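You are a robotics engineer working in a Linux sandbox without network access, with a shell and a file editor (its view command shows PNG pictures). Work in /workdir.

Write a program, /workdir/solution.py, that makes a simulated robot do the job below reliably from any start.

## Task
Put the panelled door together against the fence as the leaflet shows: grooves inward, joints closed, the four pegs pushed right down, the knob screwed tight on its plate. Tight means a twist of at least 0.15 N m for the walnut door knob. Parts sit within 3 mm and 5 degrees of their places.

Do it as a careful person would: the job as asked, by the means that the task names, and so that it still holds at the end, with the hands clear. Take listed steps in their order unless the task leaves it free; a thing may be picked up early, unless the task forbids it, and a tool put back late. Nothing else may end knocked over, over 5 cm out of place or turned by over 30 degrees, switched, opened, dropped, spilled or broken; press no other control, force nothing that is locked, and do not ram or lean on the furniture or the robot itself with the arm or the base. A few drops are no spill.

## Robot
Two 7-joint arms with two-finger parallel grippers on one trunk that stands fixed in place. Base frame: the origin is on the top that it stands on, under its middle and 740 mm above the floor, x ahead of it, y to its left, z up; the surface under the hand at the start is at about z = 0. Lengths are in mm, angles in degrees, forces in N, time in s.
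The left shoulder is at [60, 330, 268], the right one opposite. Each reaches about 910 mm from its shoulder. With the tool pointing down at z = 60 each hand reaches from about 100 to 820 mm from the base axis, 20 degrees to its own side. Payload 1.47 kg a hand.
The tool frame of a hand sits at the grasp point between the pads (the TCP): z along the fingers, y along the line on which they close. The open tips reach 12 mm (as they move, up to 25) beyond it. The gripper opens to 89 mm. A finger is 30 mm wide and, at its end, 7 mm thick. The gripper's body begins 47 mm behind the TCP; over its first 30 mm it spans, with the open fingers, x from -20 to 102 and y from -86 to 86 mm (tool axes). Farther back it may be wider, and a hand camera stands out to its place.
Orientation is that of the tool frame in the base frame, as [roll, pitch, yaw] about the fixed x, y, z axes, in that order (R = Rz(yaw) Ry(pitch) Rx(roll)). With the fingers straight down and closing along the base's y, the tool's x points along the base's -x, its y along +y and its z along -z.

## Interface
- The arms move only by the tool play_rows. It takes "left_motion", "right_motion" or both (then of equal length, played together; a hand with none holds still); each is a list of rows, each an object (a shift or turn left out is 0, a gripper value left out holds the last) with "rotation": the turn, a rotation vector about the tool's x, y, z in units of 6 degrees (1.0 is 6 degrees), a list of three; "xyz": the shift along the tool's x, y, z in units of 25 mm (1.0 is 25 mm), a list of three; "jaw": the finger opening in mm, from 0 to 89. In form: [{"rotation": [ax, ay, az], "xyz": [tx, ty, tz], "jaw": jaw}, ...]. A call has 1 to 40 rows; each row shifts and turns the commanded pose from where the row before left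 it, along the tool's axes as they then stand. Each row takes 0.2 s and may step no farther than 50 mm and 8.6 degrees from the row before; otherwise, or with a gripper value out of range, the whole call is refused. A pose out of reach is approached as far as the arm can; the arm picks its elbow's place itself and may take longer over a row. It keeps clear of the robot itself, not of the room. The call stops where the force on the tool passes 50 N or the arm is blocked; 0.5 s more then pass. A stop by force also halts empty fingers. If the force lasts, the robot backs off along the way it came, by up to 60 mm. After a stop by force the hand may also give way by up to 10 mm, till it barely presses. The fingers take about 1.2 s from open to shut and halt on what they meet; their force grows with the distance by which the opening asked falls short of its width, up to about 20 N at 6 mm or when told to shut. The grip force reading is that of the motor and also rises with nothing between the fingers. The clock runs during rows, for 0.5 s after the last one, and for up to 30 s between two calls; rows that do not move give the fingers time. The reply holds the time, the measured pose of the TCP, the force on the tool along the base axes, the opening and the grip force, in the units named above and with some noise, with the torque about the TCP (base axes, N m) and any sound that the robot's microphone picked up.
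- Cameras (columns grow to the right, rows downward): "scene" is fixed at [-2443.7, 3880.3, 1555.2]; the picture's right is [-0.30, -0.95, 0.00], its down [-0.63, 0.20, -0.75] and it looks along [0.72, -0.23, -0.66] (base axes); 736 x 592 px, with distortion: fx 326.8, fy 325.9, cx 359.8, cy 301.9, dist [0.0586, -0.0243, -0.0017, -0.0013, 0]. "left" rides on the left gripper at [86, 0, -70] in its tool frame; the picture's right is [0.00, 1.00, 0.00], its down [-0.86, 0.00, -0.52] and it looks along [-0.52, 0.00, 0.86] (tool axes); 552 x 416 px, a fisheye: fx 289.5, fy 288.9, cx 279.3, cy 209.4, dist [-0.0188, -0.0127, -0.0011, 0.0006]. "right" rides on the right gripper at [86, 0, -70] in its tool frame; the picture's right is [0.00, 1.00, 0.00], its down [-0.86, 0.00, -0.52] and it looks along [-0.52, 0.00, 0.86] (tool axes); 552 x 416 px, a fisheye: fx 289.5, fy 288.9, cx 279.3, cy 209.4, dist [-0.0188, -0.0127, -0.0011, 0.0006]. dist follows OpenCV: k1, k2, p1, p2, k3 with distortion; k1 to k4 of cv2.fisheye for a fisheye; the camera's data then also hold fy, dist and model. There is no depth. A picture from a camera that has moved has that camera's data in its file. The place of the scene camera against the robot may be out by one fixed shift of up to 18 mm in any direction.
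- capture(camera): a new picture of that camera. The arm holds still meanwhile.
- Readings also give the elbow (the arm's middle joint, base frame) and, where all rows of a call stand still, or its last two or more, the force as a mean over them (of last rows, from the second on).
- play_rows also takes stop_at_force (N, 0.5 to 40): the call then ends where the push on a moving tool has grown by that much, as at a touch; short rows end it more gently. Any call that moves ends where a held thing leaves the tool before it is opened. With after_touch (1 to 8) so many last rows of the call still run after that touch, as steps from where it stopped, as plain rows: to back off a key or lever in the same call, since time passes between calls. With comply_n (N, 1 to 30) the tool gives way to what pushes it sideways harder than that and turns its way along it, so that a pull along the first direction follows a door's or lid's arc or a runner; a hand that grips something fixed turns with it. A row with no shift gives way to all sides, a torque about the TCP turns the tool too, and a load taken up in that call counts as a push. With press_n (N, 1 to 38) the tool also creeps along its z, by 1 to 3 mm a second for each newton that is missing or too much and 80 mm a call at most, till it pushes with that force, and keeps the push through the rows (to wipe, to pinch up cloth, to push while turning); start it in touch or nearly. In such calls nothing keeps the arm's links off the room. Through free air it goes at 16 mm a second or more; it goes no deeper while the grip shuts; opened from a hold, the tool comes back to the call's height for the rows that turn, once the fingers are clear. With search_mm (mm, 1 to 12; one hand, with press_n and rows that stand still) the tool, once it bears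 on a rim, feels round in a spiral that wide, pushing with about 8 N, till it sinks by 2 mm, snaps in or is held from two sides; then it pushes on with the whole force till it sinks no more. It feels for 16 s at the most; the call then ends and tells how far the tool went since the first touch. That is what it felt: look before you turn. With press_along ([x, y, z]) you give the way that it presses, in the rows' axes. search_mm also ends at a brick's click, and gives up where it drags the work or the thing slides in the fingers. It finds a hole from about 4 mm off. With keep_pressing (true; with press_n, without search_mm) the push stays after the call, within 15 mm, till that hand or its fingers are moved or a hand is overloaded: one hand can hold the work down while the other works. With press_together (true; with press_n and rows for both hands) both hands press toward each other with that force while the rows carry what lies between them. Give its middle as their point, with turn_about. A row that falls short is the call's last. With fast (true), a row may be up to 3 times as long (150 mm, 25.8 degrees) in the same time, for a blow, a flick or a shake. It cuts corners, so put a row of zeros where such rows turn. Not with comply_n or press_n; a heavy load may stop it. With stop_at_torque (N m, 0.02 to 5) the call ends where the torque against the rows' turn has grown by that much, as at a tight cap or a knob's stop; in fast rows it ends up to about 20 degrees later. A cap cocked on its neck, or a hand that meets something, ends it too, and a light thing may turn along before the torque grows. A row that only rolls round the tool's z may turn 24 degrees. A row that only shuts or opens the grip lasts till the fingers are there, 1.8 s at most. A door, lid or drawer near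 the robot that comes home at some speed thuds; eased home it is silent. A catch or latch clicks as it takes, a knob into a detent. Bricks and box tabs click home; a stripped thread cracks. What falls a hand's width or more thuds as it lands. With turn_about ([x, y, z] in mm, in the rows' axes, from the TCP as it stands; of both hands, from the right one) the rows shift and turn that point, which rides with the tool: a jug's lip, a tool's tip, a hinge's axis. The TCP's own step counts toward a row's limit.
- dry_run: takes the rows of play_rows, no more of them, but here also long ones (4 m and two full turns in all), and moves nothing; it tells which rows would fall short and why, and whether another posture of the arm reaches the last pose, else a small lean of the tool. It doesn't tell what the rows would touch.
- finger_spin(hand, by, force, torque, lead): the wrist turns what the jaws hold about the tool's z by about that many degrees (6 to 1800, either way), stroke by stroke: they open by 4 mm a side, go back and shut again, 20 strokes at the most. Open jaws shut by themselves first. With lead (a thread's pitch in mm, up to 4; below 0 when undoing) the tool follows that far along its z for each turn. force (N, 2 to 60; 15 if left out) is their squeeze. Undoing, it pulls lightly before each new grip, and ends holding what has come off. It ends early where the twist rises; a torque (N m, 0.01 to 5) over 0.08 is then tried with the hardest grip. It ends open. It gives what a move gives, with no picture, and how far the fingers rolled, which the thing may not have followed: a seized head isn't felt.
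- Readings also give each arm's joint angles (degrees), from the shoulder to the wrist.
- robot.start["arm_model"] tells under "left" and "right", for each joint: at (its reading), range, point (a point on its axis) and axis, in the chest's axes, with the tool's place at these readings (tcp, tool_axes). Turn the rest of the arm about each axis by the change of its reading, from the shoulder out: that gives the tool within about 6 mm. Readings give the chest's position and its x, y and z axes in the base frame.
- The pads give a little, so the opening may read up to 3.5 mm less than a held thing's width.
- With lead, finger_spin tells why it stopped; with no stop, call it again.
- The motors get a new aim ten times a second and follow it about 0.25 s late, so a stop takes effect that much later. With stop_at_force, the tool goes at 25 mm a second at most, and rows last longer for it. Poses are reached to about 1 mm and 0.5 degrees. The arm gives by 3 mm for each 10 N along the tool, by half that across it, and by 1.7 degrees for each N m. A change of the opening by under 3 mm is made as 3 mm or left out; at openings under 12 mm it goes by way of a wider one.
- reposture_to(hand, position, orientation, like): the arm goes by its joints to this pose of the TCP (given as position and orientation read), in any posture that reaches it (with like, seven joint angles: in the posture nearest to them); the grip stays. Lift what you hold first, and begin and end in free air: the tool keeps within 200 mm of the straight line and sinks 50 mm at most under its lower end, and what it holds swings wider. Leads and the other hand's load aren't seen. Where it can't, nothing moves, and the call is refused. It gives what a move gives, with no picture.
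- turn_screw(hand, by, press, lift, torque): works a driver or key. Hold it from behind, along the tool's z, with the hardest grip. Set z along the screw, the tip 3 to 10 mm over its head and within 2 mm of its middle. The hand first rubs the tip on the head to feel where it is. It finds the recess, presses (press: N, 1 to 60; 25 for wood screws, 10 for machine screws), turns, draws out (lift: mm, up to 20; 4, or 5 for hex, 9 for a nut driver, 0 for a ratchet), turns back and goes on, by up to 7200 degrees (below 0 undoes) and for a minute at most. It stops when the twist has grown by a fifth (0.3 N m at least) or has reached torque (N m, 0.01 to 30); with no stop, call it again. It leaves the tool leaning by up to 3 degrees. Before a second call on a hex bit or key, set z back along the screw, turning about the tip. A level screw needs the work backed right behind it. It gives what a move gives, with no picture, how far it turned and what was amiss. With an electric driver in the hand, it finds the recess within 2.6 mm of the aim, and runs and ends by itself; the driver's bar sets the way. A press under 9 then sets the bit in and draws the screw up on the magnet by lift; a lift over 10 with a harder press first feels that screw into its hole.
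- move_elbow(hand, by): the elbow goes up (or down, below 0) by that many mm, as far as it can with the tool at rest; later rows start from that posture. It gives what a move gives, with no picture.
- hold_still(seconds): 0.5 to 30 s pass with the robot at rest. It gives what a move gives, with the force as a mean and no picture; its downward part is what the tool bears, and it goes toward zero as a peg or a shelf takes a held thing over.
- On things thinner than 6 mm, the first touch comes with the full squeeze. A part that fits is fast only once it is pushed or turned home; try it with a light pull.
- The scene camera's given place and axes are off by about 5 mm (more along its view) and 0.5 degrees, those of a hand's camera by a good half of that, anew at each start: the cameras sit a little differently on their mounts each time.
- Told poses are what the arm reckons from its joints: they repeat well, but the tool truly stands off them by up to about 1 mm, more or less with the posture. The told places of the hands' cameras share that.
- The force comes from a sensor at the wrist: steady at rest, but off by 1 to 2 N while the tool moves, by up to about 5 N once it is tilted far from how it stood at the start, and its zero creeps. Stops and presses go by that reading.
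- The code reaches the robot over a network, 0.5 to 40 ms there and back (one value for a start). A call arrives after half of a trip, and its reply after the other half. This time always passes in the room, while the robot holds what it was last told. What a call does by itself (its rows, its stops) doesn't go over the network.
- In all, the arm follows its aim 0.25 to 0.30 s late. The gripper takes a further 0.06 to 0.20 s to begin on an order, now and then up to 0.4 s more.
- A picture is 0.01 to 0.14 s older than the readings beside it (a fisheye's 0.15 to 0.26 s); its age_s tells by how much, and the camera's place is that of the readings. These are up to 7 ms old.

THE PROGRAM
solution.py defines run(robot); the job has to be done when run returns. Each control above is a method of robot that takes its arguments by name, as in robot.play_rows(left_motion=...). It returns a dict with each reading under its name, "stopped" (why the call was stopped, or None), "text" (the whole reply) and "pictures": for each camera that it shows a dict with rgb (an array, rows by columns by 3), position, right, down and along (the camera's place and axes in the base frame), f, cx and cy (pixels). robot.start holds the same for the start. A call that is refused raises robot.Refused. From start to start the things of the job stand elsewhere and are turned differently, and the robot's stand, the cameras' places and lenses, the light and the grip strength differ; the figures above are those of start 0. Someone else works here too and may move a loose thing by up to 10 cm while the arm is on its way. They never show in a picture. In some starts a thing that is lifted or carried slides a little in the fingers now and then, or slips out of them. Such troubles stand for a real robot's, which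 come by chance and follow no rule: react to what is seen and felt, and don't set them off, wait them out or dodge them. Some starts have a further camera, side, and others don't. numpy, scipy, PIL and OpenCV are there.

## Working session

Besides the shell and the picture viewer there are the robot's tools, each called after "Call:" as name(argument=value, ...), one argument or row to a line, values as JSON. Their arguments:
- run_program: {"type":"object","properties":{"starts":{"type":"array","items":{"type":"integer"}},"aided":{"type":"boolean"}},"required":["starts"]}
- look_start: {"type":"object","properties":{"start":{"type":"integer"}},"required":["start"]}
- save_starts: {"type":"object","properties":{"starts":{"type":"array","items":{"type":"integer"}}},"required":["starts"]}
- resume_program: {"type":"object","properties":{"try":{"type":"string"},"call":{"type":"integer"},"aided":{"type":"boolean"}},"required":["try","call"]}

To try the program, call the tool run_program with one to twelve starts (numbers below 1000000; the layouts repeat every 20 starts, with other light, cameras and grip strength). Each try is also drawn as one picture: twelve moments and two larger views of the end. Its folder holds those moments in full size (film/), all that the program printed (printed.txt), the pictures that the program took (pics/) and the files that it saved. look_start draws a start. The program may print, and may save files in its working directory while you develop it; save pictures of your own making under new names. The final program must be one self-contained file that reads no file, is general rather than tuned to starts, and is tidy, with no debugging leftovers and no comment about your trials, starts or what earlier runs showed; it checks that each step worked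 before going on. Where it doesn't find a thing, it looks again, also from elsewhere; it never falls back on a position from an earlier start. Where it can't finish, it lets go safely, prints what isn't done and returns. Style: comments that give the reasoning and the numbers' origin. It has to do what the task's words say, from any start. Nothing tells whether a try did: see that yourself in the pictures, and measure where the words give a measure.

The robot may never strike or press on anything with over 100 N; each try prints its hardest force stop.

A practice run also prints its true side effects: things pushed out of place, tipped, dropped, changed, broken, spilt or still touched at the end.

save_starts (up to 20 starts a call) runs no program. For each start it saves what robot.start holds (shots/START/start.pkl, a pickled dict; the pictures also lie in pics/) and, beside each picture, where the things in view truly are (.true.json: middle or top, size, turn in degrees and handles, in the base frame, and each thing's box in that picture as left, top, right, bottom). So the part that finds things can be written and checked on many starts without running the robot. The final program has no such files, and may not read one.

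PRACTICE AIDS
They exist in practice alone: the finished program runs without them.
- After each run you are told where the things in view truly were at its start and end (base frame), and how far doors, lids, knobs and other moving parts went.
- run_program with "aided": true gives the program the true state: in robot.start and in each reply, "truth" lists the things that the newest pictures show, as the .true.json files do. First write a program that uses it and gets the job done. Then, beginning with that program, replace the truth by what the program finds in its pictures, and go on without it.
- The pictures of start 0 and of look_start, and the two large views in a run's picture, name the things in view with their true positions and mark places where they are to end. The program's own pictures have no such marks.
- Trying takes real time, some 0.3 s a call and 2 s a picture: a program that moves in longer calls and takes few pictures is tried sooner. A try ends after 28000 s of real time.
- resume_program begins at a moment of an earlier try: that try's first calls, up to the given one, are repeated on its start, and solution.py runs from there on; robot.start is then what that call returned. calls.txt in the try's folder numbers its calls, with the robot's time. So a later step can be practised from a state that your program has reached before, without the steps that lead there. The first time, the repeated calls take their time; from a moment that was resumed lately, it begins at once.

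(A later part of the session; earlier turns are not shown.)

```bash
cd /workdir; python3 dev/mk.py; cat src/a_shapes.py src/b_view.py
```

```text
"""Puts the panelled door together against the fence, in the leaflet's order.

The hand cameras survey the table and are calibrated on its fixed things. Each
part is laid down just short of its place, measured again, and slid home on
the table, which keeps tongues and grooves level with each other. Whichever arm
reaches both ends of a move makes it; if neither does, the part changes hands
on the table. When a part slips, is gone or does not go in, the hand lets go,
the table is surveyed anew, what has fallen is set right, and the step repeated.

Units are mm, degrees and N. A thing's pose is [x, y, yaw] in the base frame.
"""
import functools
import itertools
import math
from collections import Counter, namedtuple

import cv2
import numpy as np
from scipy.spatial.transform import Rotation


class Retry(Exception):
    """The table is not as expected: look it over again and repeat the step."""


class Slip(Retry):
    """The held thing has left the fingers."""


class GiveUp(Exception):
    """The job cannot be finished."""


def wrap(angle, period=360.0):
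    return (angle + period / 2) % period - period / 2


def turn_z(yaw):
    c, s = math.cos(math.radians(yaw)), math.sin(math.radians(yaw))
    return np.array([[c, -s, 0.0], [s, c, 0.0], [0.0, 0.0, 1.0]])


def compose(frame, local):
    """The pose that `local` has when it is given in the axes of `frame`."""
    x, y, _ = turn_z(frame[2]) @ [local[0], local[1], 0.0]
    return np.array([frame[0] + x, frame[1] + y, frame[2] + local[2]])


def relative(frame, pose):
    """The inverse of compose: `pose` in the axes of `frame`."""
    x, y, _ = turn_z(-frame[2]) @ [pose[0] - frame[0], pose[1] - frame[1], 0.0]
    return np.array([x, y, wrap(pose[2] - frame[2])])


def unit(vectors):
    return vectors / np.maximum(np.linalg.norm(vectors, axis=-1, keepdims=True), 1e-9)


def apart(a, b):
    return math.hypot(a[0] - b[0], a[1] - b[1])


def lattice(*axes):
    return np.stack(np.meshgrid(*axes, indexing="ij"), -1).reshape(-1, len(axes)).astype(float)


def spaced(low, high, step):
    return np.linspace(low, high, int(math.ceil((high - low) / step)) + 1)


# --------------------------------------------------------------------------
# The things, as boxes and upright cylinders. Sizes were measured by fitting
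# these shapes to close pictures. x runs along a part, +y toward its groove.
# --------------------------------------------------------------------------

# Median colours of lit top faces; side faces are about half as bright.
COLOURS = {"table": (75, 88, 97), "cherry": (140, 95, 67), "fence": (109, 77, 54),
           "maple": (198, 176, 131), "beech": (160, 127, 83), "brass": (140, 110, 48),
           "walnut": (72, 53, 41), "hole": (35, 25, 22), "steel": (125, 125, 125),
           "paper": (185, 180, 165)}
STUFF = {name: i for i, name in enumerate(COLOURS)}
PALETTE = np.array(list(COLOURS.values()), float)
BOARD_WOODS = [STUFF[name] for name in ("cherry", "fence", "maple")]

# `edged` says that the rim of the solid's top face is sharp enough to measure.
Solid = namedtuple("Solid", "stuff round low high edged")


def box(stuff, length, width, z0, z1, x=0.0, y=0.0, edged=True):
    return Solid(STUFF[stuff], False, np.array([x - length / 2, y - width / 2, z0]),
                 np.array([x + length / 2, y + width / 2, z1]), edged)


def disc(stuff, diameter, z0, z1, x=0.0, y=0.0, edged=True):
    return box(stuff, diameter, diameter, z0, z1, x, y, edged)._replace(round=True)


def mark(stuff, diameter, z, x=0.0, y=0.0):
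    return disc(stuff, diameter, z - 0.01, z + 0.01, x, y)


THICK = 18.0
PEG_HOLES = [(-113.0, 4.0), (113.0, 4.0)]
STUD, STUD_TOP = (0.0, -3.0), 28.7
PEG_SEATS = [(x, y) for x in (-22.0, 22.0) for y in (-22.0, 22.0)]
STILE = [box("cherry", 262, 36, 0, THICK)] + [mark("hole", 8.2, THICK, *at) for at in PEG_HOLES]
SHAPES = {
    # The fence's origin is the middle of its inner face; +x points into it.
    "fence": [box("fence", 27, 304, 0, 14, x=13.5)]
    + [box("fence", 30, 18, 0, 14, x=-15, y=y) for y in (-143, 143)]
    + [mark("steel", 7.5, 14, 13.5, y) for y in (-120, 0, 120)],
    "peg block": [box("beech", 72, 72, 0, 16), mark("steel", 7.5, 16)],
    "plate stand": [box("beech", 36, 36, 0, 4), disc("beech", 5, 4, 12, edged=False)],
    # The leaflet is a tent, 193 deep and 265 high, given as a stair that encloses it.
    "leaflet": [box("paper", 193 * (1 - z / 265), 420, z, z + 16.6, edged=False)
                for z in np.arange(0, 265, 16.6)],
    "hinge stile": STILE,
    "knob stile": STILE + [disc("brass", 5, THICK, STUD_TOP, *STUD)],
    "end rail": [box("cherry", 108, 36, 0, THICK), box("cherry", 159, 24, 6, 12)]
    + [mark("hole", 9, 12, x) for x in (-68, 68)],
    "narrow rail": [box("cherry", 108, 26, 0, THICK), box("cherry", 117, 14, 6, 11.5, edged=False)],
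    "panel": [box("maple", 117, 55, 6.5, 11.5), box("maple", 98, 38, 0, THICK, edged=False)],
    "plate": [disc("brass", 26, 0, 4.5), mark("hole", 6.6, 4.5)],
    "knob": [disc("walnut", 28, 17, 21), disc("walnut", 26.5, 21, 24.3), mark("walnut", 19.5, 0),
             disc("walnut", 24, 12, 17, edged=False), disc("walnut", 15, 0, 27, edged=False)],
    # The room that the door and the fingers need while it is put together, in the fence's axes.
    "site": [box("table", 250, 335, 0, THICK, x=-125, y=-12.5, edged=False)],
    "peg": [disc("walnut", 8, 2.3, 37), mark("walnut", 8, 2.3), disc("walnut", 3, 0, 38, edged=False)],
    # What a fall can make of a peg or the knob. Those that lie have their foot toward -x.
    "peg (lying)": [box("walnut", 38, 8, 0, 8, edged=False)],
    "peg (crosswise)": [box("walnut", 8, 38, 0, 8, edged=False)],
    "knob (lying)": [box("walnut", length, width, 0, 28, x=x, edged=False)
                     for length, width, x in ((7, 27, 7), (14, 22, 7), (29, 12, 0), (7, 18, -10))],
    "knob (upturned)": [disc("walnut", 28, 0, 27, edged=False)],
    # A peg's hole on its own, with some of the stile round it.
    "hole": [disc("cherry", 20, 0, 0.02, edged=False), mark("hole", 8.2, 0.03)],
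}


SIDE, END, MARK = range(3)  # what a point of a rim lies on


def rim_points(solids):
    """Points along the measurable rims, 1 to 2 mm apart, their tangents and what they lie on."""
    points, tangents, roles = [], [], []
    for solid in (solid for solid in solids if solid.edged):
        middle, half = (solid.low + solid.high) / 2, (solid.high - solid.low) / 2
        middle[2] = solid.high[2]
        if solid.round:
            for a in np.linspace(0, 2 * math.pi, max(int(4.5 * half[0]), 24 * solids[0].round), endpoint=False):
                points.append(middle + half[0] * np.array([math.cos(a), math.sin(a), 0]))
                tangents.append([-math.sin(a), math.cos(a), 0])
                roles.append(SIDE if solids[0].round else MARK)
            continue
        for along, side in itertools.product((0, 1), (-1, 1)):
            for s in spaced(2.5 - half[along], half[along] - 2.5, 2.2):
                point = middle.copy()
                point[along] += s
                point[1 - along] += side * half[1 - along]
                points.append(point)
                tangents.append(np.eye(3)[along])
                roles.append(END if along else SIDE)
    return np.reshape(points, (-1, 3)), np.reshape(tangents, (-1, 3)), np.array(roles)


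RIMS = {kind: rim_points(solids) for kind, solids in SHAPES.items()}
UNDERSIDES = {kind: np.vstack([lattice(spaced(s.low[0], s.high[0], 5), spaced(s.low[1], s.high[1], 5), s.low[2:])
                               for s in solids]) for kind, solids in SHAPES.items()}


class Thing:
    def __init__(self, kind, pose, z=0.0):
        self.kind, self.pose, self.z = kind, np.array(pose, float), z
        self.part, self.solids, self.underside = kind.split(" (")[0], SHAPES[kind], UNDERSIDES[kind]
        self.groove_known, self.round = kind != "end rail", self.solids[0].round
        self.led = 0.0  # how far aside of its place the hand last led it into its joint
        self.is_board = self.solids[0].stuff in BOARD_WOODS
        self.radius = float(np.hypot(*np.abs(self.underside[:, :2]).max(0)))

    @property
    def origin(self):
        return np.array([self.pose[0], self.pose[1], self.z])

    def to_base(self, points):
        return np.asarray(points, float) @ turn_z(self.pose[2]).T + self.origin

    @property
    def top(self):
        return self.z + max(solid.high[2] for solid in self.solids)

    @property
    def core(self):
        """Points all over the top of a board's body, but 3 mm in from its rim."""
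        body = self.solids[0]
        return self.to_base(lattice(*(spaced(body.low[k] + 3, body.high[k] - 3, 3) for k in (0, 1)), body.high[2:]))

    def at(self, pose, z=0.0):
        return Thing(self.kind, pose, z)

    def become(self, kind, turn=0.0):
        self.__init__(kind, self.pose + [0, 0, turn], self.z)

    def heights(self, points, margin=0.0):
        """The height of the thing, grown sideways by `margin`, over points of the table."""
        local = (points[..., :2] - self.pose[:2]) @ turn_z(self.pose[2])[:2, :2]
        heights = np.zeros(points.shape[:-1])
        for solid in self.solids:
            half = (solid.high - solid.low)[:2] / 2
            off = np.abs(local - solid.low[:2] - half)
            outside = (np.linalg.norm(off, axis=-1) - half[0] if solid.round
                       else np.linalg.norm(np.maximum(off - half, 0), axis=-1))
            heights = np.maximum(heights, (outside <= margin) * (self.z + solid.high[2]))
        return heights


def cast(things, eye, rays):
    """What each ray meets first: (multiple of the ray, stuff, whether a top face)."""
    depth = eye[2] / np.maximum(-rays[:, 2], 1e-9)
    stuff, top = np.zeros(len(rays), int), np.ones(len(rays), bool)
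    for thing in things:
        axes = turn_z(thing.pose[2])
        start, way = (eye - thing.origin) @ axes, rays @ axes + 1e-9
        for solid in thing.solids:
            a, b = (solid.low - start) / way, (solid.high - start) / way
            enter, leave = np.minimum(a, b), np.maximum(a, b)
            if solid.round:
                centre = ((solid.low + solid.high) / 2 - start)[:2]
                radius, flat = (solid.high[0] - solid.low[0]) / 2, (way[:, :2] ** 2).sum(1)
                middle = way[:, :2] @ centre / flat
                square = middle ** 2 - (centre @ centre - radius ** 2) / flat
                half = np.where(square > 0, np.sqrt(np.abs(square)), -1.0)
                enter[:, :2], leave[:, :2] = (middle - half)[:, None], (middle + half)[:, None]
            t = enter.max(1)
            hit = (t > 0) & (t < leave.min(1)) & (t < depth)
            depth[hit], stuff[hit], top[hit] = t[hit], solid.stuff, enter[hit].argmax(1) == 2
    return depth, stuff, top


# --------------------------------------------------------------------------
# The hand. Its pose is [x, y, z, yaw, tilt about x, tilt about y]: at yaw 0 it
# points down, closes along y and has its camera on the robot's side. The tilts'
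# axes turn with the yaw.
# --------------------------------------------------------------------------

OPEN = 89.0
CAMERA_MOUNT = np.array([86.0, 0.0, -70.0])


def hand_pose(flat, z, tilt=(0.0, 0.0)):
    return np.array([flat[0], flat[1], z, flat[2], tilt[0], tilt[1]], float)


def hand_axes(pose):
    if not (pose[4] or pose[5]):
        return turn_z(pose[3]) * [-1.0, 1.0, -1.0]
    tilt = Rotation.from_rotvec([pose[4], pose[5], 0.0], degrees=True).as_matrix()
    return turn_z(pose[3]) @ tilt * [-1.0, 1.0, -1.0]


def tip_depth(opening):
    """How far the fingertips reach past the TCP. They swing on 55 mm links, from the
    given 12 mm when open to the given 25 mm, which they reach at an opening of 19."""
    return 25.2 - 55 + math.sqrt(55 ** 2 - (opening / 2 - 9.5) ** 2)


@functools.lru_cache(maxsize=64)
def hand_points(opening):
    """The hand's underside in the tool's axes, from the gripper's given sizes."""
    tip, inner = tip_depth(opening), opening / 2
    half = np.vstack([
        lattice(spaced(-15, 15, 4), [inner, inner + 3.5, inner + 7], [tip]),  # fingertip
        lattice(spaced(-15, 15, 4), [inner + 9.5], [tip - 8]),  # the finger thickens upward,
        lattice(spaced(-15, 15, 4), [inner + 12], [tip - 15]),  # by a third of a mm for each mm
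        lattice(spaced(-15, 15, 6), spaced(inner, inner + 42, 6), [tip - 33]),  # its links
        lattice(spaced(-40, 108, 10), spaced(0, 45, 10), [-47])])  # body and camera
    return np.vstack([half, half * [1, -1, 1]])


# The wrist, which comes close to the table when the hand leans far: a ball of 130 mm beside the tool's axis.
WRIST = lattice(spaced(-130, 60, 15), spaced(-65, 65, 15), [-310, -250, -190])


def tips_at(flat, z, opening, tilt=(0.0, 0.0)):
    """The pose that has the middle of the fingertips over a point, and their lowest corner at height z."""
    pose = hand_pose(flat, z, tilt)
    corners = lattice([-15, 15], [-opening / 2 - 7, opening / 2 + 7], [tip_depth(opening)]) @ hand_axes(pose).T
    pose[:3] -= [*corners.mean(0)[:2], corners[:, 2].min()]
    return pose


def raised(pose, by):
    return pose + [0, 0, by, 0, 0, 0]


def between(poses, step=8.0):
    """Poses along straight legs, so that no point of the hand moves over `step` mm."""
    path = [poses[0]]
    for a, b in zip(poses, poses[1:]):
        length = np.linalg.norm((b - a)[:3]) + 2 * np.linalg.norm((b - a)[3:])
        path += list(np.linspace(a, b, math.ceil(length / step) + 1)[1:])
    return path


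# --------------------------------------------------------------------------
# Seeing
# --------------------------------------------------------------------------

def tint(rgb):
    """Colours in terms where distance tells materials apart: two ratios, and
    brightness at a low weight, because light and shade change it."""
    red, green, blue = np.moveaxis(np.log(np.asarray(rgb, np.float32) + 4), -1, 0)
    return np.stack([red - green, green - blue, 0.25 * green], -1)


def resemblance(stuff, rgb):
    """From 0 to 1, how much colours look like that stuff."""
    if stuff == STUFF["walnut"]:
        # Lit or not, it is dark and dull: its red is 30 to 80, and 15 to 35 over its blue; cherry's is 50 over.
        red, warmth = rgb[..., 0], rgb[..., 0] - rgb[..., 2]
        return np.clip(np.minimum((105 - red) / 20, (46 - warmth) / 10), 0, 1) * (warmth > 0)
    off = tint(rgb) - tint(PALETTE[stuff])
    if stuff == STUFF["table"]:
        # Its stains are up to 0.1 warmer than its median, white things 0.25 and more.
        return np.clip((0.21 - off[..., 0] - off[..., 1]) / 0.1, 0, 1) * (np.abs(off[..., 2] + 0.08) < 0.2)
    return np.exp(-(np.linalg.norm(off, axis=-1) / 0.22) ** 4)


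class View:
    """One fisheye picture. `error` is its camera's mounting error (three shifts
    and three turns in the camera's axes), shared by all views of that camera."""

    def __init__(self, picture, error, tool, opening):
        self.picture, self.error, self.f = picture, error, picture["f"]
        self.told_eye = np.array(picture["position"], float)
        self.rise = np.zeros(1)  # the arm truly stands up to 1 mm off, anew in each posture
        self.told_axes = Rotation.from_matrix([picture[k] for k in ("right", "down", "along")]).as_matrix()
        rgb, hidden = picture["rgb"].astype(np.float32), self.hidden(tool, opening)
        # The table is the bluest large thing in view, and serves as the grey card.
        some = cv2.blur(rgb, (5, 5))[~hidden][::7]
        some = some[some[:, 1] > 0.5 * np.median(some[:, 1])]
        blueness = np.log((some[:, 2] + 4) / (some[:, 0] + 4))
        table = np.median(some[blueness > np.percentile(blueness, 92) - 0.15], axis=0)
        self.rgb = rgb * (PALETTE[STUFF["table"]] / table).astype(np.float32)
        self.smooth = cv2.GaussianBlur(self.rgb, (0, 0), 0.7)
        self.rgb[hidden] = self.smooth[hidden] = np.nan

    @property
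    def eye(self):
        return self.told_eye + self.error[:3] @ self.told_axes + [0, 0, self.rise[0]]

    @property
    def axes(self):
        return Rotation.from_rotvec(self.error[3:], degrees=True).as_matrix() @ self.told_axes

    def project(self, points):
        x, y, z = np.moveaxis((points - self.eye) @ self.axes.T, -1, 0)
        r = np.hypot(x, y)
        angle = np.minimum(np.arctan2(r, z), 1.5)
        scale = angle * np.polyval([*self.picture["dist"][::-1], 1.0], angle ** 2) / np.maximum(r, 1e-9)
        return np.stack([self.picture["cx"] + self.f * x * scale,
                         self.picture["cy"] + self.picture["fy"] * y * scale], -1)

    def hidden(self, tool, opening):
        """Pixels that show the gripper or lie outside the image circle."""
        rows, columns = np.indices(self.picture["rgb"].shape[:2])
        radius = np.hypot(columns - self.picture["cx"], rows - self.picture["cy"])
        mask = ((radius > 0.94 * self.f) | (rows > self.picture["cy"] + 0.5 * self.f)).astype(np.uint8)
        slack = 1.0 if self.error.any() else 4.5  # for the mounting error while it is unknown
        tip, inner = tip_depth(opening), opening / 2 - slack
        finger = ((-15 - slack, 15 + slack), (inner, inner + 11 + 2 * slack), (tip - 40, tip + slack))
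        links = ((-18, 16 + slack), (inner - 3, inner + 42), (-55, tip - 33 + slack))
        for (xs, ys, zs), side in itertools.product((finger, links), (-1, 1)):
            corners = (lattice(xs, ys, zs) * [1, side, 1]) @ hand_axes(tool).T + tool[:3]
            cv2.fillConvexPoly(mask, cv2.convexHull(self.project(corners).round().astype(np.int32)), 1)
        return mask > 0

    def sample(self, image, points):
        """An image's values at points of the base frame; NaN where it has none."""
        if not points.size:
            return np.zeros(points.shape[:-1] + image.shape[2:])
        pixels = self.project(points).astype(np.float32)
        found = cv2.remap(image, pixels if pixels.ndim == 3 else pixels[None], None,
                          cv2.INTER_LINEAR, borderValue=(np.nan,) * 3)
        return found.reshape(points.shape[:-1] + image.shape[2:])

    def colours(self, points):
        return self.sample(self.rgb, points)

    def likeness(self, stuff, points):
        """From 0 to 1, how much the points look like that stuff; NaN where unseen."""
        return self.sample(resemblance(stuff, self.smooth), points)


# `points` are in the thing's axes. Each was seen in a plane through the eye, whose
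# normal (camera axes) is scaled to give distances in pixels. `roles` tells what they lie
# on; `sought` is the same for all points that should show.
Match = namedtuple("Match", "view thing points normals roles sought")


def match_rims(view, thing, things, reach):
    """Looks for the thing's rims within `reach` pixels of where its pose puts them."""
    local, tangents, roles = RIMS[thing.kind]
    inside = np.isfinite(view.colours(thing.to_base(local))[:, 0])
    local, roles, tangents = local[inside], roles[inside], tangents[inside] @ turn_z(thing.pose[2]).T
    rays = thing.to_base(local) - view.eye
    pixel = np.linalg.norm(rays, axis=1, keepdims=True) / view.f
    across = unit(np.cross(rays, tangents)) * pixel

    # Predict the colours on both sides of each point, and keep the clean steps.
    near = [t for t in things if apart(t.pose, thing.pose) < t.radius + thing.radius + 30]
    shades, stuffs = [], []
    for offset in (-3, -0.3, 0.3, 3):
        _, stuff, top = cast(near, view.eye, rays + offset * across)
        stuffs.append(stuff)
        lit = top | (stuff == STUFF["walnut"])  # the knob is rounded, and has no step in its shading
        shades.append(PALETTE[stuff] * np.where(lit, 1.0, 0.5)[:, None])
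    # Shadows on the blue table change red least, so red is used where it differs enough.
    # Walnut and steel need red less blue, and brass on cherry needs green less blue.
    mixes = np.array([[1.0, 0.0, 0.0], [1.0, 0.0, -1.0], [0.0, 1.0, -1.0]])
    contrast = np.abs((shades[2] - shades[1]) @ mixes.T)
    mix = mixes[np.where(contrast[:, 0] > 28, 0, 1 + contrast[:, 1:].argmax(1))]
    before, low, high, after = (np.array(shades) * mix).sum(-1)
    step = high - low
    clean = (np.abs(step) > np.maximum(25, 2 * np.maximum(np.abs(before - low), np.abs(after - high))))
    clean &= cast(near, view.eye, rays)[0] > 1 - 0.4 / (pixel[:, 0] * view.f)
    # Where one wood lies against another, the shadow in the joint is stronger than the step.
    clean &= (stuffs[1] == stuffs[2]) | ~np.isin(stuffs[1:3], BOARD_WOODS).all(0)
    local, roles, tangents, rays, pixel, across = (
        values[clean] for values in (local, roles, tangents, rays, pixel, across))
    if not len(local):
        return Match(view, thing, local, local, roles, roles)

    # The steepest rise along each profile, to a fraction of a pixel by a parabola.
    offsets = np.arange(-reach - 2, reach + 2.1, 0.5)
    line = view.eye + rays[:, None] + across[:, None] * offsets[:, None]
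    profile = sum(view.colours(line + (k * tangents * pixel)[:, None]) for k in (-1, 0, 1)) / 3
    signal = (profile * (mix * np.sign(step)[:, None])[clean, None]).sum(-1)
    whole, count = np.isfinite(signal).all(1), len(offsets) - 8
    rise = np.nan_to_num(sum(signal[:, 4 + k:4 + k + count] - signal[:, 4 - k:4 - k + count] for k in (1, 2, 3)) / 3)
    peak = rise.argmax(1)
    at = np.clip(peak, 1, count - 2)
    left, middle, right = (rise[np.arange(len(at)), at + k] for k in (-1, 0, 1))
    shift = offsets[at + 4] + 0.25 * (left - right) / np.minimum(left - 2 * middle + right, -1e-6)
    found = whole & (peak == at) & (middle > 7)
    normals = unit(np.cross(rays + across * shift[:, None], tangents)) @ view.axes.T / pixel
    return Match(view, thing, local[found], normals[found], roles[found], roles[whole])


def misfits(match):
    """The distance in pixels of each matched point from where it was seen."""
    view = match.view
    return (((match.thing.to_base(match.points) - view.eye) @ view.axes.T) * match.normals).sum(1)


def refine(views, free, things, reaches, cameras=()):
    """Fits the poses of the `free` things, and the errors of the given `cameras`, to
    the rims in the views. Returns for each thing how well they then agree."""
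    unknowns = [thing.pose for thing in free] + list(cameras) + [view.rise for view in views]
    first = dict(zip(map(id, unknowns), np.cumsum([0] + [len(u) for u in unknowns])))
    # Weak pulls keep what the pictures leave open: poses stay, and camera errors are
    # about 3 mm and 0.3 degrees. A point's misfit counts as one pixel. Only long things
    # should tell a view's height, so that is pulled harder than its spread suggests.
    spreads = [spread for thing in free for spread in (4.0, 4.0, min(4.0, 120 / thing.radius))]
    spreads += [3.0, 3.0, 3.0, 0.3, 0.3, 0.3] * len(cameras) + [0.15] * len(views)
    pull, expected = np.array(spreads) ** -2, np.concatenate(unknowns)
    expected[3 * len(free):] = 0
    for reach in reaches:
        matches = [match_rims(view, thing, things, reach) for view in views for thing in free]
        for tolerance in (reach / 2, reach / 3, reach / 3):
            normal, gradient = np.diag(pull), pull * (np.concatenate(unknowns) - expected)
            for match in matches:
                view, pose = match.view, match.thing.pose
                points, normals = match.thing.to_base(match.points), match.normals @ view.axes
                turning = np.radians(np.cross(points - match.thing.origin, normals)[:, 2:])
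                slopes = [normals[:, :2], turning, -normals[:, 2:]]
                columns = [first[id(pose)] + np.arange(3), [first[id(view.rise)]]]
                if id(view.error) in first:
                    slopes += [-match.normals, np.radians(np.cross((points - view.eye) @ view.axes.T, match.normals))]
                    columns.append(first[id(view.error)] + np.arange(6))
                slopes, columns, off = np.hstack(slopes), np.concatenate(columns), misfits(match)
                weighted = slopes.T / (1 + (off / tolerance) ** 2)
                normal[np.ix_(columns, columns)] += weighted @ slopes
                gradient[columns] += weighted @ off
            change = np.linalg.solve(normal, gradient)
            for unknown in unknowns:
                unknown -= change[first[id(unknown)]:][:len(unknown)]
    return [agreement([match for match in matches if match.thing is thing]) for thing in free]


def fitted(views, sought, things, reaches, least=0.6, anchors=(), cameras=()):
    """Those of the `sought` things whose rims agree with the views, with their poses
    corrected. The others keep their poses. `anchors` are fitted along, to hold the cameras."""
    if not sought:
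        return []
    before = [thing.pose.copy() for thing in sought]
    shares = refine(views, [*sought, *anchors], things, reaches, cameras)
    for thing, pose, share in zip(sought, before, shares):
        if share < least:
            thing.pose[:] = pose
    return [thing for thing, share in zip(sought, shares) if share >= least]


def agreement(matches):
    """The share of a thing's rims that were seen within 2 mm (in far views, 1.5 pixels) of
    their place: of its sides or of its ends, whichever is less, if enough of them show."""
    agree = np.concatenate([match.roles[np.abs(misfits(match)) < max(1.5, 2 * match.view.f / np.linalg.norm(
        match.view.eye - match.thing.origin))] for match in matches])
    sought = np.concatenate([match.sought for match in matches])
    return min(((agree == role).sum() / (sought == role).sum() for role in (SIDE, END) if (sought == role).sum() > 4),
               default=0.0)
```

```bash
cd /workdir; cat src/c_table.py src/d_arm.py
```

```text
# --------------------------------------------------------------------------
# The table as a map of 2 mm cells, as far as the arms reach
# --------------------------------------------------------------------------

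CELL = 2.0
GRID = np.stack(np.meshgrid(np.arange(-120, 800, CELL), np.arange(-960, 860, CELL), indexing="ij"), -1)
TALL = 999.0  # the height given to what no camera saw past
ASKEW = 28.0  # the height given to a board that has fallen on another one: its top is at 20 to 45


def window(pose, radius):
    low = np.maximum((pose[:2] - radius - GRID[0, 0]) / CELL, 0).astype(int)
    high = np.maximum((pose[:2] + radius - GRID[0, 0]) / CELL + 2, 0).astype(int)
    return slice(low[0], high[0]), slice(low[1], high[1])


def cells_at(points):
    cells = np.clip((points[..., :2] - GRID[0, 0]) / CELL + 0.5, 0, np.array(GRID.shape[:2]) - 1).astype(int)
    return cells[..., 0], cells[..., 1]


def height_map(things, margin):
    heights = np.zeros(GRID.shape[:2], np.float32)
    for thing in things:
        cells = window(thing.pose, thing.radius + margin)
        heights[cells] = np.maximum(heights[cells], thing.heights(GRID[cells], margin))
    return heights


def blob(radius):
    size = 2 * round(radius / CELL) + 1
    return cv2.getStructuringElement(cv2.MORPH_ELLIPSE, (size, size))


class Survey:
    """Finds things by their outlines in a set of views, laid over each other."""

    def __init__(self, views):
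        self.views, self.bare = views, {}

    @staticmethod
    def plane(z):
        return np.dstack([GRID, np.full(GRID.shape[:2], z)]).astype(np.float32)

    def see_through(self, z):
        """Where some camera sees the bare table through the plane at height z."""
        if z not in self.bare:
            each = [view.likeness(STUFF["table"], self.plane(z)) for view in self.views]
            self.bare[z] = np.nan_to_num(each).max(0).astype(np.float32)
        return self.bare[z]

    def likeness(self, stuff, z, known=()):
        """How much the views show that stuff at height z. Where the `known` things would look
        like it anyway, a view does not count; where none counts, the answer is a doubtful 0.3."""
        plane, total, weights = self.plane(z), 0.003, 0.01
        for view in self.views:
            likeness, explained = view.likeness(stuff, plane), np.zeros(GRID.shape[:2], np.uint8)
            if known:
                alike = cv2.dilate(np.uint8(likeness > 0.2), blob(2)) > 0
                _, met, top = cast(known, view.eye, plane[alike] - view.eye)
                explained[alike] = resemblance(stuff, PALETTE[met] * np.where(top, 0.7, 0.5)[:, None]) > 0.2
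            counts = np.isfinite(likeness) & (cv2.dilate(explained, blob(2)) == 0)
            weight = counts * unit(view.eye - plane)[..., 2] ** 6  # steep views count most
            total, weights = total + weight * np.nan_to_num(likeness), weights + weight
        return (total / weights).astype(np.float32)

    def evidence(self, stuff, z):
        """From -1 (empty) to 1 (filled by that stuff) at height z."""
        return (1 - self.see_through(z)) * self.likeness(stuff, z) - self.see_through(z)

    @staticmethod
    def outline(kind, yaw):
        """A filter that gives 2 on evidence with just that shape and empty room round it."""
        thing = Thing(kind, [0.0, 0.0, yaw])
        steps = np.arange(-round(thing.radius / CELL) - 6, round(thing.radius / CELL) + 7) * CELL
        inside = (thing.heights(lattice(steps, steps)) > 0).reshape(len(steps), -1).astype(np.uint8)
        ring = cv2.dilate(inside, blob(10)) - cv2.dilate(inside, blob(2))
        return (inside / inside.sum() - ring / ring.sum()).astype(np.float32)

    def find(self, kind, count, known, yaws=range(0, 180, 3), z=0.0):
        """Up to `count` things of that kind that stand at height z, away from the `known`
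        ones. True ones score 1.3 to 1.9, one kind in the outline of another under 1."""
        found, body = [], SHAPES[kind][0]
        if count > 0:
            evidence = self.evidence(body.stuff, z + body.high[2])
            evidence[height_map(known, 3) > 0] = -0.3
            scores, best_yaws = self.scores(kind, evidence, [0] if body.round else yaws)
        while len(found) < count and scores.max() > 1.0:
            cell = np.unravel_index(scores.argmax(), scores.shape)
            found.append(Thing(kind, [*GRID[cell], best_yaws[cell]], z))
            scores[height_map(found[-1:], 10) > 0] = -2
        return found

    def strays(self, kinds, known, allowed):
        """Things that lie anyhow, on the table or on the `known` things, in the `allowed` cells: the
        clearest first. Of several `kinds`, the one is taken that explains most of what shows."""
        flat = [thing for thing in known if thing.top < 30]
        ground = cv2.morphologyEx(np.minimum(height_map(flat, 0), THICK), cv2.MORPH_CLOSE, blob(4))
        sample = Thing(kinds[0], [0, 0, 0])
        likeness = self.likeness(sample.solids[0].stuff, ASKEW if sample.is_board else ground + sample.top / 2, known)
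        each = [self.scores(kind, likeness, [0] if SHAPES[kind][0].round else range(0, 360, 5)) for kind in kinds]
        scores, yaws = map(np.array, zip(*each))
        sizes = [np.sum(self.outline(kind, 0) > 0) for kind in kinds]
        merits = scores * np.sqrt(sizes)[:, None, None] * (scores > 0.35) * allowed
        while merits.max() > 0:
            which, *cell = best = np.unravel_index(merits.argmax(), merits.shape)
            thing = Thing(kinds[which], [*GRID[tuple(cell)], yaws[best]], ASKEW)
            if not thing.is_board:
                thing.z = float(np.median(ground[cells_at(thing.to_base(thing.underside))]))
            merits[:, height_map([thing], 15) > 0] = 0
            yield thing

    def misses(self, thing):
        """Whether the bare table shows where the body of a board should be."""
        return self.see_through(thing.solids[0].high[2])[cells_at(thing.core)].mean() > 0.12

    def find_leaflet(self, fence):
        """It stands behind the fence, and is known by the table that it hides."""
        scores, yaws = self.scores("leaflet", 1 - 2 * self.see_through(0), fence.pose[2] + np.arange(-12, 13))
        behind, aside = np.moveaxis((GRID - fence.pose[:2]) @ turn_z(fence.pose[2])[:2, :2], -1, 0)
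        scores[(behind < 27 + 193 / 2 + 2) | (behind > 320) | (np.abs(aside) > 220)] = -2
        cell = np.unravel_index(scores.argmax(), scores.shape)
        return [Thing("leaflet", [*GRID[cell], yaws[cell]])] if scores[cell] > 0.6 else []

    def scores(self, kind, evidence, yaws):
        best, best_yaws = np.full(evidence.shape, -2.0, np.float32), np.zeros(evidence.shape)
        for yaw in yaws:
            score = cv2.filter2D(evidence, -1, self.outline(kind, yaw), borderType=cv2.BORDER_CONSTANT)
            best_yaws[score > best] = yaw
            best = np.maximum(best, score)
        return best, best_yaws

    def clutter(self, known):
        """How high whatever else there is may stand: walls, the arms' bases, a mug."""
        heights = np.full(GRID.shape[:2], TALL, np.float32)
        for z in (160, 100, 50, 0):
            heights[self.see_through(z) > 0.5] = z
        heights[height_map(known, 14) > 0] = 0
        return cv2.morphologyEx(heights, cv2.MORPH_OPEN, blob(8))


class Room:
    """Tells where a hand or a thing has `margin` mm to spare on all sides."""

    def __init__(self, clutter, things, margin):
        self.heights = np.maximum(cv2.dilate(clutter, blob(margin + 4)), height_map(things, margin))

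    def free(self, points):
        heights = self.heights[cells_at(points)]
        return not np.any((heights > 0) & (points[..., 2] < heights + 1))

    def takes(self, thing):
        return self.free(thing.to_base(thing.underside))

    def passes(self, points, poses):
        """Whether points, given in the tool's axes, are free at all these poses of the hand."""
        return all(self.free(points @ hand_axes(pose).T + pose[:3]) for pose in poses)


# --------------------------------------------------------------------------
# Moving
# --------------------------------------------------------------------------

# From the arm model: the wrist lies 247 mm behind the TCP and 76 mm off the tool's
# axis, and the elbow's range puts it 148 to 640 mm from the shoulder. Past a roll of
# 138 degrees the controller swings the elbow far out, toward the walls.
UPPER_ARM, FOREARM, HAND_LENGTH, WRIST_OFFSET = 297.7, 351.2, 247.0, 76.0
WRIST_RANGE, ROLL_RANGE = (156.0, 632.0), 128.0
# The wall may be 265 mm beside a shoulder, and the elbow's housing takes 135 of them.
ELBOW_OUT = 95.0
OTHER_SHOULDER = 165.0  # nearer than this, the wrist comes up against the other arm


class Arm:
    def __init__(self, robot, side):
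        self.robot, self.side, self.reading = robot, side, robot.start
        model = robot.start["arm_model"][side]
        self.shoulder = np.add(model["point"][1], robot.start["chest position"])
        self.handed = np.sign(model["axis"][0][2])  # the left arm's joints count the other way
        self.camera_error = np.zeros(6)
        self.jaw = OPEN
        self.pose = np.zeros(6)
        self.pose = self.goal = self.measured()
        roll = self.handed * self.read("joint angles")[6]
        self.pose[3] += 360 * round((self.roll(self.pose) - roll) / 360)

    def read(self, name):
        return self.reading[f"{self.side}_{name}"]

    def measured(self):
        axes = Rotation.from_euler("xyz", self.read("orientation"), degrees=True).as_matrix()
        lean = math.degrees(math.atan2(math.hypot(*axes[:2, 2]), -axes[2, 2]))
        tilt = lean * unit(np.array([axes[1, 2], -axes[0, 2]]))
        flat = Rotation.from_rotvec([*-tilt, 0.0], degrees=True).as_matrix() @ axes
        yaw = math.degrees(math.atan2(-flat[1, 0], -flat[0, 0]))
        return np.array([*self.read("position"), self.pose[3] + wrap(yaw - self.pose[3]), *tilt @ turn_z(yaw)[:2, :2]])

    def bearing(self, pose):
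        return math.degrees(math.atan2(pose[1] - self.shoulder[1], pose[0] - self.shoulder[0]))

    def roll(self, pose):
        """The last joint's angle: 0 with the camera on the side away from the shoulder."""
        return self.bearing(pose) + 180 - pose[3]

    def unwound(self, pose):
        """The same pose with its yaw counted so that the last joint is within its range."""
        pose = np.array(pose, float)
        pose[3] += 360 * round(self.roll(pose) / 360)
        return pose

    def reaches(self, pose, slack=0.0):
        """Whether the arm gets there with its elbow straight up, and not out behind it."""
        if apart(pose, self.shoulder * [1, -1, 1]) < OTHER_SHOULDER - 5 * slack:
            return False
        back = -hand_axes(pose)[:, 2]
        wrist = pose[:3] + HAND_LENGTH * back - self.shoulder
        outward = unit(wrist * [1, 1, 0])
        wrist -= WRIST_OFFSET * unit(outward - back * (outward @ back))
        span = np.linalg.norm(wrist)
        if not WRIST_RANGE[0] - slack < span < WRIST_RANGE[1] + slack or abs(self.roll(pose)) > ROLL_RANGE + slack:
            return False
        bend = math.acos((UPPER_ARM ** 2 + span ** 2 - FOREARM ** 2) / (2 * UPPER_ARM * span))
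        ahead = UPPER_ARM * math.sin(math.atan2(wrist @ outward, wrist[2]) - bend)
        return min(ahead, 0) * outward[1] * np.sign(self.shoulder[1]) < ELBOW_OUT + slack

    def straighten(self):
        """The elbow drifts sideways as the arm swings round. At its highest it is back in line."""
        elbow = np.subtract(self.read("elbow"), self.shoulder)
        if abs(elbow @ turn_z(self.bearing(self.pose))[:, 1]) > 75:
            self.reading = self.robot.move_elbow(hand=self.side, by=60)

    def play(self, rows, **options):
        self.reading = self.robot.play_rows(**{f"{self.side}_motion": rows}, **options)
        return self.reading["stopped"]

    def move(self, *goals, step=45.0, jaw=None, touch=None, rest=0):
        """Goes through the goals in straight lines. Returns why it stopped short, or None."""
        poses, self.goal = [self.pose], goals[-1]
        for goal in goals:
            change = goal - poses[-1]
            count = math.ceil(max(np.linalg.norm(change[:3]) / step,
                                  (abs(change[3]) + np.linalg.norm(change[4:])) / 8.4) - 1e-6)
            if count and len(poses) > 1:
                poses.append(poses[-1])  # a still row, lest the lagging arm cut the corner
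            poses += list(np.linspace(poses[-1], goal, count + 1)[1:])
        poses += [poses[-1]] * max(rest, len(poses) == 1)
        self.jaw = self.jaw if jaw is None else jaw
        while len(poses) > 1:
            # One call takes 40 rows, and no more of a swing than the elbow stays in line for.
            batch, rows = poses[:41], []
            for a, b in zip(batch, batch[1:]):
                axes = hand_axes(a)
                turn = Rotation.from_matrix(axes.T @ hand_axes(b)).as_rotvec(degrees=True)
                rows.append({"xyz": ((b - a)[:3] @ axes / 25).tolist(), "rotation": (turn / 6).tolist()})
                if abs(self.bearing(b) - self.bearing(batch[0])) > 35 and len(rows) < len(poses) - 5:
                    break
            if jaw is not None:
                rows[0]["jaw"] = float(jaw)
            stopped = self.play(rows, **({"stop_at_force": float(touch)} if touch else {}))
            poses = poses[len(rows):]
            self.pose = self.measured() if stopped else poses[0].copy()
            if stopped:
                return stopped
            if step > 30:
                self.straighten()
        if np.linalg.norm(self.read("force")) < 3:
            if np.linalg.norm((self.measured() - self.pose)[:3]) > 6:
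                self.pose = self.measured()
                return "the arm falls short"
            # Rows add up from the commanded pose, which is never told. In free air the
            # reading shows it, give or take the 0.5 mm by which single moves miss.
            self.pose += (self.measured() - self.pose) * [0.6, 0.6, 0.6, 0.3, 0.3, 0.3]
        return None

    def set_jaw(self, opening):
        """Opens or shuts, waits for the fingers and returns the opening reached."""
        self.jaw = opening
        self.play([{"jaw": float(opening)}])
        return self.read("opening")

    def look(self):
        picture = self.robot.capture(camera=self.side)["pictures"][self.side]
        return View(picture, self.camera_error, self.measured(), self.read("opening"))
```

```bash
cd /workdir; cat src/e_bench.py
```

```text
# --------------------------------------------------------------------------
# The bench: what is known of the table, and how to look at it and get about on it
# --------------------------------------------------------------------------

HOVER = 50.0  # fingertips this high clear all parts, the pegs in their block (42) included
OVERVIEW_Z, PARKED_Z = 320.0, 430.0  # both over the leaflet
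# Viewpoints [x, y, yaw] in the fence's axes that between them see every corner.
OVERVIEW = {"right": [(-50, -440, 190), (-30, -440, 280), (-50, 0, 180), (-120, -140, 100)],
            "left": [(-50, 290, 180), (-20, 340, 70)]}
PARTS = {"hinge stile": 1, "knob stile": 1, "end rail": 2, "narrow rail": 2, "panel": 3,
         "peg": 4, "plate": 1, "knob": 1}
SURVEY_REACHES = (6, 4, 3, 2)  # pixels; an outline gives a pose to about 3 mm and 2 degrees
FORMS = {"peg": ["peg (lying)", "peg"], "knob": ["knob (lying)", "knob"]}  # as they show from above


class Bench:
    def __init__(self, robot):
        self.robot = robot
        self.arms = self.right, self.left = Arm(robot, "right"), Arm(robot, "left")
        self.fixed, self.built, self.loose = {}, [], []
        self.clutter = self.table = self.working = None
        self.held = self.carrying = None  # the thing in the fingers, and the grip once it is lifted
        self.calibrated = False
        self.failed = []  # (arm, pose) where something went wrong

    @property
    def things(self):
        return [*self.fixed.values(), *self.built, *self.loose]

    @property
    def fence(self):
        return self.fixed["fence"].pose

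    def loose_ones(self, kind):
        return [thing for thing in self.loose if thing.part == kind]

    def room(self, margin, without=None):
        return Room(self.clutter, [thing for thing in self.things if thing is not without], margin)

    # ---- getting about

    @staticmethod
    def station(arm, outward, z):
        """A pose 340 mm from the shoulder, turned by `outward` degrees to the arm's own side."""
        bearing = outward * np.sign(arm.shoulder[1])
        return arm.unwound(hand_pose(compose([*arm.shoulder[:2], bearing], [340, 0, 180]), z))

    def fly(self, arm, pose, jaw=None):
        """A straight move above everything on the table."""
        if arm.move(pose, jaw=jaw, rest=2):
            raise Retry("the arm was stopped in the air")

    def rise(self, arm):
        if arm.pose[2] < OVERVIEW_Z - 5:
            self.travel(arm, self.station(arm, -15, OVERVIEW_Z))

    def park(self, arm):
        self.rise(arm)
        self.fly(arm, self.station(arm, 15, PARKED_Z))

    def get_up(self):
        for arm in self.arms:
            self.fly(arm, raised(arm.pose, OVERVIEW_Z - arm.pose[2]))
        self.park(self.left)

    def use(self, arm):
        """One arm works at a time; the other waits high up on its own side."""
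        if self.working is not arm:
            if self.working:
                self.park(self.working)
            self.working = arm

    def by_turn(self):
        """Both arms, the one at work first."""
        return sorted(self.arms, key=lambda arm: arm is not self.working)

    def routes(self, arm, goal):
        """Ways to the goal, the low and short ones first: a thing that slips should not fall far."""
        start, shoulder = arm.pose, arm.shoulder[:2]
        levels = [(raised(start, z - start[2]), raised(goal, z - goal[2]))
                  for z in min(start[2], goal[2]) + np.array([0, 20, 65, 150, 270])]
        for a, b in levels:
            yield [a, b, goal]
            for radius in (380, 310, 480):
                # Draw in (or out) along the line from the shoulder, swing round there, and go on.
                c, d = (np.array([*(shoulder + radius * unit(p[:2] - shoulder)), *p[2:]]) for p in (a, b))
                middle = (c + d) / 2
                middle[:2] = shoulder + radius * unit(middle[:2] - shoulder)
                yield from ([a, middle, b, goal], [a, c, middle, d, b, goal])
        # Round the leaflet, by any point at which the hand can turn, and rise or sink.
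        points = sorted(lattice(np.arange(200, 601, 80), np.arange(-560, 561, 80)),
                        key=lambda point: apart(point, start) + apart(point, goal))
        for (a, b), point in itertools.product([(start, goal), *levels[1:3]], points[:50]):
            yield [a, np.array([*point, *a[2:]]), np.array([*point, *b[2:]]), b, goal]

    def travel(self, arm, goal, jaw=None):
        """Takes the hand, and what it holds, to the goal clear of everything."""
        self.use(arm)
        if arm.pose[2] > OVERVIEW_Z + 5:
            self.fly(arm, self.station(arm, -15, OVERVIEW_Z))
        arm.goal = goal = arm.unwound(goal)
        points = hand_points(arm.read("opening") if jaw is None else jaw)
        if self.held:
            points = np.vstack([points, (self.held.to_base(self.held.underside) - arm.pose[:3]) @ hand_axes(arm.pose)])
        slack = next((s for s in (7, 15, 30) if arm.reaches(arm.pose, s)), 60)  # a stop may have left it past the edge
        for margin in (6, 0):
            room = self.room(margin, self.held)
            for route in self.routes(arm, goal) if room.passes(points, [goal]) else ():
                path = between(route)  # the first leg is upright, so only its end can meet anything
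                if all(arm.reaches(pose, slack) for pose in path[::2]) and room.passes(points, path):
                    return self.follow(arm, route, jaw=jaw, rest=2)
        raise Retry("no clear way for the hand")

    def follow(self, arm, route, **options):
        """Moves, and keeps account of where the held thing goes."""
        before = arm.pose
        stopped = arm.move(*route, **options)
        if self.held:
            self.held.pose = compose(arm.pose[[0, 1, 3]], relative(before[[0, 1, 3]], self.held.pose))
            self.held.z += arm.pose[2] - before[2]
        if stopped and "left the tool" in stopped:
            raise Slip(f"the {self.held.kind} has slipped out" if self.held else stopped)
        if stopped and not options.get("touch"):
            raise Retry(f"the move was stopped: {stopped}")
        return stopped

    def promising(self, arm, pose):
        """Whether the arm reaches the pose, and has not run into trouble there before."""
        return arm.reaches(pose) and not any(
            arm is hand and np.abs(pose - failed)[[0, 1, 3]].max() < 8 for hand, failed in self.failed)

    def reachable(self, poses, opening, arms, without=None):
        """The (arm, pose) pairs, of these poses, at which a hand can be and has room."""
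        room, points = self.room(3, without), hand_points(opening)
        for arm, pose in itertools.product(arms, poses):
            if self.promising(arm, arm.unwound(pose)) and room.passes(points, [pose]):
                yield arm, arm.unwound(pose)

    # ---- looking

    def survey(self):
        """Finds all things anew, from more places for as long as one is missing."""
        views, earlier, missing = [], self.loose, ["fence"]
        for attempt, shift in enumerate(([0, 0, 0], [-50, 60, -40], [-30, -50, 40])):
            views += self.overview(np.array(shift))
            if "fence" not in self.fixed:
                continue
            survey = Survey(views)
            self.identify(survey)
            if self.calibrated:
                if attempt:
                    self.find_askew(survey, earlier)
                self.find_fallen(survey)
            missing = ([kind for kind in PARTS if self.lacking(kind) > 0]
                       + [kind for kind in ("peg block", "plate stand") if kind not in self.fixed])
            if not missing:
                return survey
        raise GiveUp("cannot find: " + ", ".join(missing))

    def overview(self, shift):
        def view_from(arm, flat):
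            self.use(arm)
            self.rise(arm)
            pose = hand_pose(flat, OVERVIEW_Z)
            roll = arm.roll(pose)
            pose[3] += roll - np.clip(roll, 5 - ROLL_RANGE, ROLL_RANGE - 5)
            self.fly(arm, pose, OPEN)
            return arm.look()

        # The first view, of the middle of the table, shows the fence; the others go by it.
        views = [view_from(self.right, shift + [400, -170, 180])]
        if "fence" not in self.fixed:
            self.fixed.update((t.kind, t) for t in Survey(views).find("fence", 1, [], range(-12, 13, 2)))
        if "fence" in self.fixed:
            for arm in self.arms:
                views += [view_from(arm, compose(self.fence, shift + flat)) for flat in OVERVIEW[arm.side]]
        return views

    def lacking(self, kind):
        return PARTS[kind] - [thing.part for thing in self.built + self.loose].count(kind)

    def confirmed(self, views, things, least=0.6):
        return fitted(views, things, [*self.things, *things], SURVEY_REACHES, least)

    def identify(self, survey):
        """Brings the list of things up to date, as far as they lie the right way up."""
        # What was known is looked for at its last place first: there it may touch its neighbours.
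        shifted = [n for n, part in enumerate(self.built) if part.is_board and survey.misses(part)]
        views, kept = survey.views, min(shifted, default=len(self.built))
        earlier, self.built, self.loose = self.loose + self.built[kept:], self.built[:kept], []
        self.loose = self.confirmed(views, [thing for thing in earlier if thing.part != "peg" and thing.z != ASKEW])

        # Large outlines first, because the smaller ones would also fit into them.
        if "leaflet" not in self.fixed:
            self.fixed.update((t.kind, t) for t in survey.find_leaflet(self.fixed["fence"]))
        found = survey.find("hinge stile", self.lacking("hinge stile") + self.lacking("knob stile"), self.things)
        for kind in ("end rail", "narrow rail", "panel"):
            found += survey.find(kind, self.lacking(kind), self.things + found)
        for kind in ("peg block", "plate stand"):
            if kind not in self.fixed:
                self.fixed.update((kind, t) for t in survey.find(kind, 1, self.things + found, range(-45, 45, 3)))
        if self.calibrated:
            found = self.confirmed(views, found, least=0.76)  # one that lies aslant scores up to 0.7
        else:
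            found += survey.find("knob", self.lacking("knob"), self.things + found)
            anchors = [thing for thing in self.fixed.values() if thing.kind != "leaflet"]
            found = fitted(views, found, self.things + found, SURVEY_REACHES,
                           anchors=anchors, cameras=[arm.camera_error for arm in self.arms])
        for thing in found:
            thing = self.tell_stile(views, thing) if thing.kind == "hinge stile" else thing
            on_another = self.calibrated and np.mean(height_map(self.things, 0)[cells_at(thing.core)] > 0) > 0.05
            if self.lacking(thing.kind) and not on_another:
                self.loose.append(thing)

        if "plate stand" in self.fixed and self.lacking("plate"):
            self.loose += self.confirmed(views, [Thing("plate", self.fixed["plate stand"].pose, 10.0)])
        pegs = [thing for thing in earlier if thing.kind == "peg"]
        if "peg block" in self.fixed:
            pegs += [Thing("peg", compose(self.fixed["peg block"].pose, [*seat, 0]), 4.0) for seat in PEG_SEATS]
        for peg in pegs:
            known = any(thing.kind == "peg" and apart(thing.pose, peg.pose) < 8 for thing in self.things)
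            if self.lacking("peg") and not known and self.shows_peg(views, peg):
                self.loose.append(peg)
        self.clutter = survey.clutter(self.things)

    def find_askew(self, survey, earlier):
        """Looks for boards that have fallen on something. What they cover is hard to make
        out, and is taken to be where it was unless the table shows there."""
        kinds = [kind for kind in PARTS if Thing(kind, [0, 0, 0]).is_board]
        for thing in earlier:
            if (thing.is_board and thing.z != ASKEW and self.lacking(thing.kind) and sum(map(self.lacking, kinds)) > 1
                    and not survey.misses(thing) and all(apart(thing.pose, t.pose) > 25 for t in self.things)):
                self.loose.append(thing)
        for kind in kinds:
            self.loose += itertools.islice(survey.strays([kind], self.things, self.table), self.lacking(kind))
        self.clutter = survey.clutter(self.things)

    def find_fallen(self, survey):
        """Looks closely at the twelve likeliest places for each small thing that is missing."""
        for kind in ("plate", "knob", "peg"):
            strays = itertools.islice(survey.strays(FORMS.get(kind, [kind]), self.things, self.table), 12)
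            while self.lacking(kind) and (stray := next(strays, None)):
                if kind not in FORMS:
                    self.loose += self.confirmed(survey.views, [stray])
                elif found := self.look_down(stray, FORMS[kind]):
                    if found.kind != "peg" or self.shows_peg(survey.views, found):
                        self.loose.append(found)
        self.clutter = survey.clutter(self.things)

    def look_down(self, thing, forms):
        """Makes out a peg or the knob, and which way up it is, with a camera straight
        above it. Returns it in one of the `forms`, or None."""
        yaws = sorted(range(0, 360, 30), key=lambda yaw: abs(wrap(yaw - self.working.pose[3])))
        poses = [hand_pose(compose([*thing.pose[:2], yaw], [CAMERA_MOUNT[0], 0, 0]), z)
                 for z in (150, OVERVIEW_Z) for yaw in yaws]
        ways = sorted(self.reachable(poses, OPEN, self.by_turn()), key=lambda way: way[1][2])
        if not ways:
            return None
        arm, pose = ways[0]
        self.travel(arm, pose)
        view, near = arm.look(), np.linalg.norm(GRID - thing.pose[:2], axis=-1) < 25
        found = next(Survey([view]).strays(forms, [t for t in self.things if t is not thing], near), None)
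        if found and found.kind == "knob" and self.shows_thread(view, found):
            found.become("knob (upturned)")
        return found

    @staticmethod
    def shows_thread(view, knob):
        """The hole in the knob's foot is half as bright as the wood round it."""
        middle, around = (view.colours(knob.to_base(lattice(spaced(-r, r, 1), spaced(-r, r, 1), [27])))[:, 0]
                          for r in (3, 7))
        return np.percentile(middle, 15) < 0.75 * np.median(around)

    def looks_like(self, views, stuff, thing, points):
        """How much points on a thing look like that stuff, over all views that show them."""
        values = np.array([view.likeness(STUFF[stuff], thing.to_base(points)) for view in views])
        return float(np.nansum(values) / max(np.isfinite(values).sum(), 1))

    @staticmethod
    def shows_peg(views, peg):
        """A standing peg is brown, and darker (red under 80) than the wood behind it (over 130)."""
        colours = np.vstack([view.colours(peg.to_base(lattice([0], [0], spaced(24, 36, 2)))) for view in views])
        red, _, blue = colours[np.isfinite(colours[:, 0])].T
        return np.sum((red < 105) & (red > blue)) >= 0.5 * len(red)

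    def tell_stile(self, views, stile):
        """The peg holes lie toward the groove, and the hinges on the far side of the hinge stile.
        Bare cherry scores over 0.8, and hinges under 0.3."""
        holes = np.array([(x, y + 1, THICK) for x, y in PEG_HOLES])
        if self.looks_like(views, "cherry", stile, holes) > self.looks_like(views, "cherry", stile, holes * [1, -1, 1]):
            stile.pose[2] += 180
        hinges = lattice([-80, -70, -60, 60, 70, 80], [-12.5], [THICK])
        return Thing("knob stile", stile.pose) if self.looks_like(views, "cherry", stile, hinges) > 0.55 else stile

    def calibrate(self, survey):
        """Notes where there is table ahead of the shoulders. Close views with the
        hand turned three ways then tell a camera's shift from its tilt."""
        low, views = [thing for thing in self.things if thing.kind != "leaflet"], list(survey.views)
        table = (survey.see_through(0) > 0.5) | (height_map(low, 14) > 0)
        self.table = cv2.erode(np.uint8(table & (GRID[..., 0] > self.right.shoulder[0])), blob(6))
        for arm, anchor in ((self.left, self.fixed["peg block"].pose - [35, 0, 0]),
                            (self.right, compose(self.fence, [-110, 0, 0]))):
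            for roll in (-110, 0, 110):
                pose = hand_pose([*anchor[:2], arm.bearing(anchor) + 180 - roll], 130)
                for _, pose in self.reachable([pose], OPEN, [arm]):
                    self.travel(arm, pose)
                    views.append(arm.look())
        free = [thing for thing in low if thing.kind not in ("peg", "plate")]
        refine(views, free, self.things, (4, 3, 2), [arm.camera_error for arm in self.arms])
        self.calibrated = True

    def measure(self, arm, thing, others=()):
        """Takes a picture and corrects the thing's pose, and the others' if they show.
        If the thing is not made out, seeks its rims farther off, then from higher up."""
        scene = self.things if thing in self.things else [*self.things, thing]
        for higher in (0, 30):
            if higher:
                self.follow(arm, [raised(arm.pose, higher)], rest=2)
            view, sought = arm.look(), [thing, *others]
            for reaches in ((7, 4, 3), (24, 12, 6, 3, 3)):
                seen = fitted([view], sought, scene, reaches)
                sought = [each for each in sought if each not in seen]
            if thing not in sought:
                return view
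        raise Retry(f"the {thing.kind} is not where it was")

    def locate(self, arm, thing):
        """Measures a thing that is about to be taken or has been laid down, even a fallen one."""
        if thing.kind == thing.part:
            self.measure(arm, thing)
            return
        found = self.look_down(thing, [thing.kind])  # it has no sharp rims
        if not found:
            raise Retry(f"the {thing.part} is not where it was")
        thing.pose[:2] = found.pose[:2]
        if not thing.round:
            thing.pose[2] += wrap(found.pose[2] - thing.pose[2], 180 if thing.part == "peg" else 360)
```

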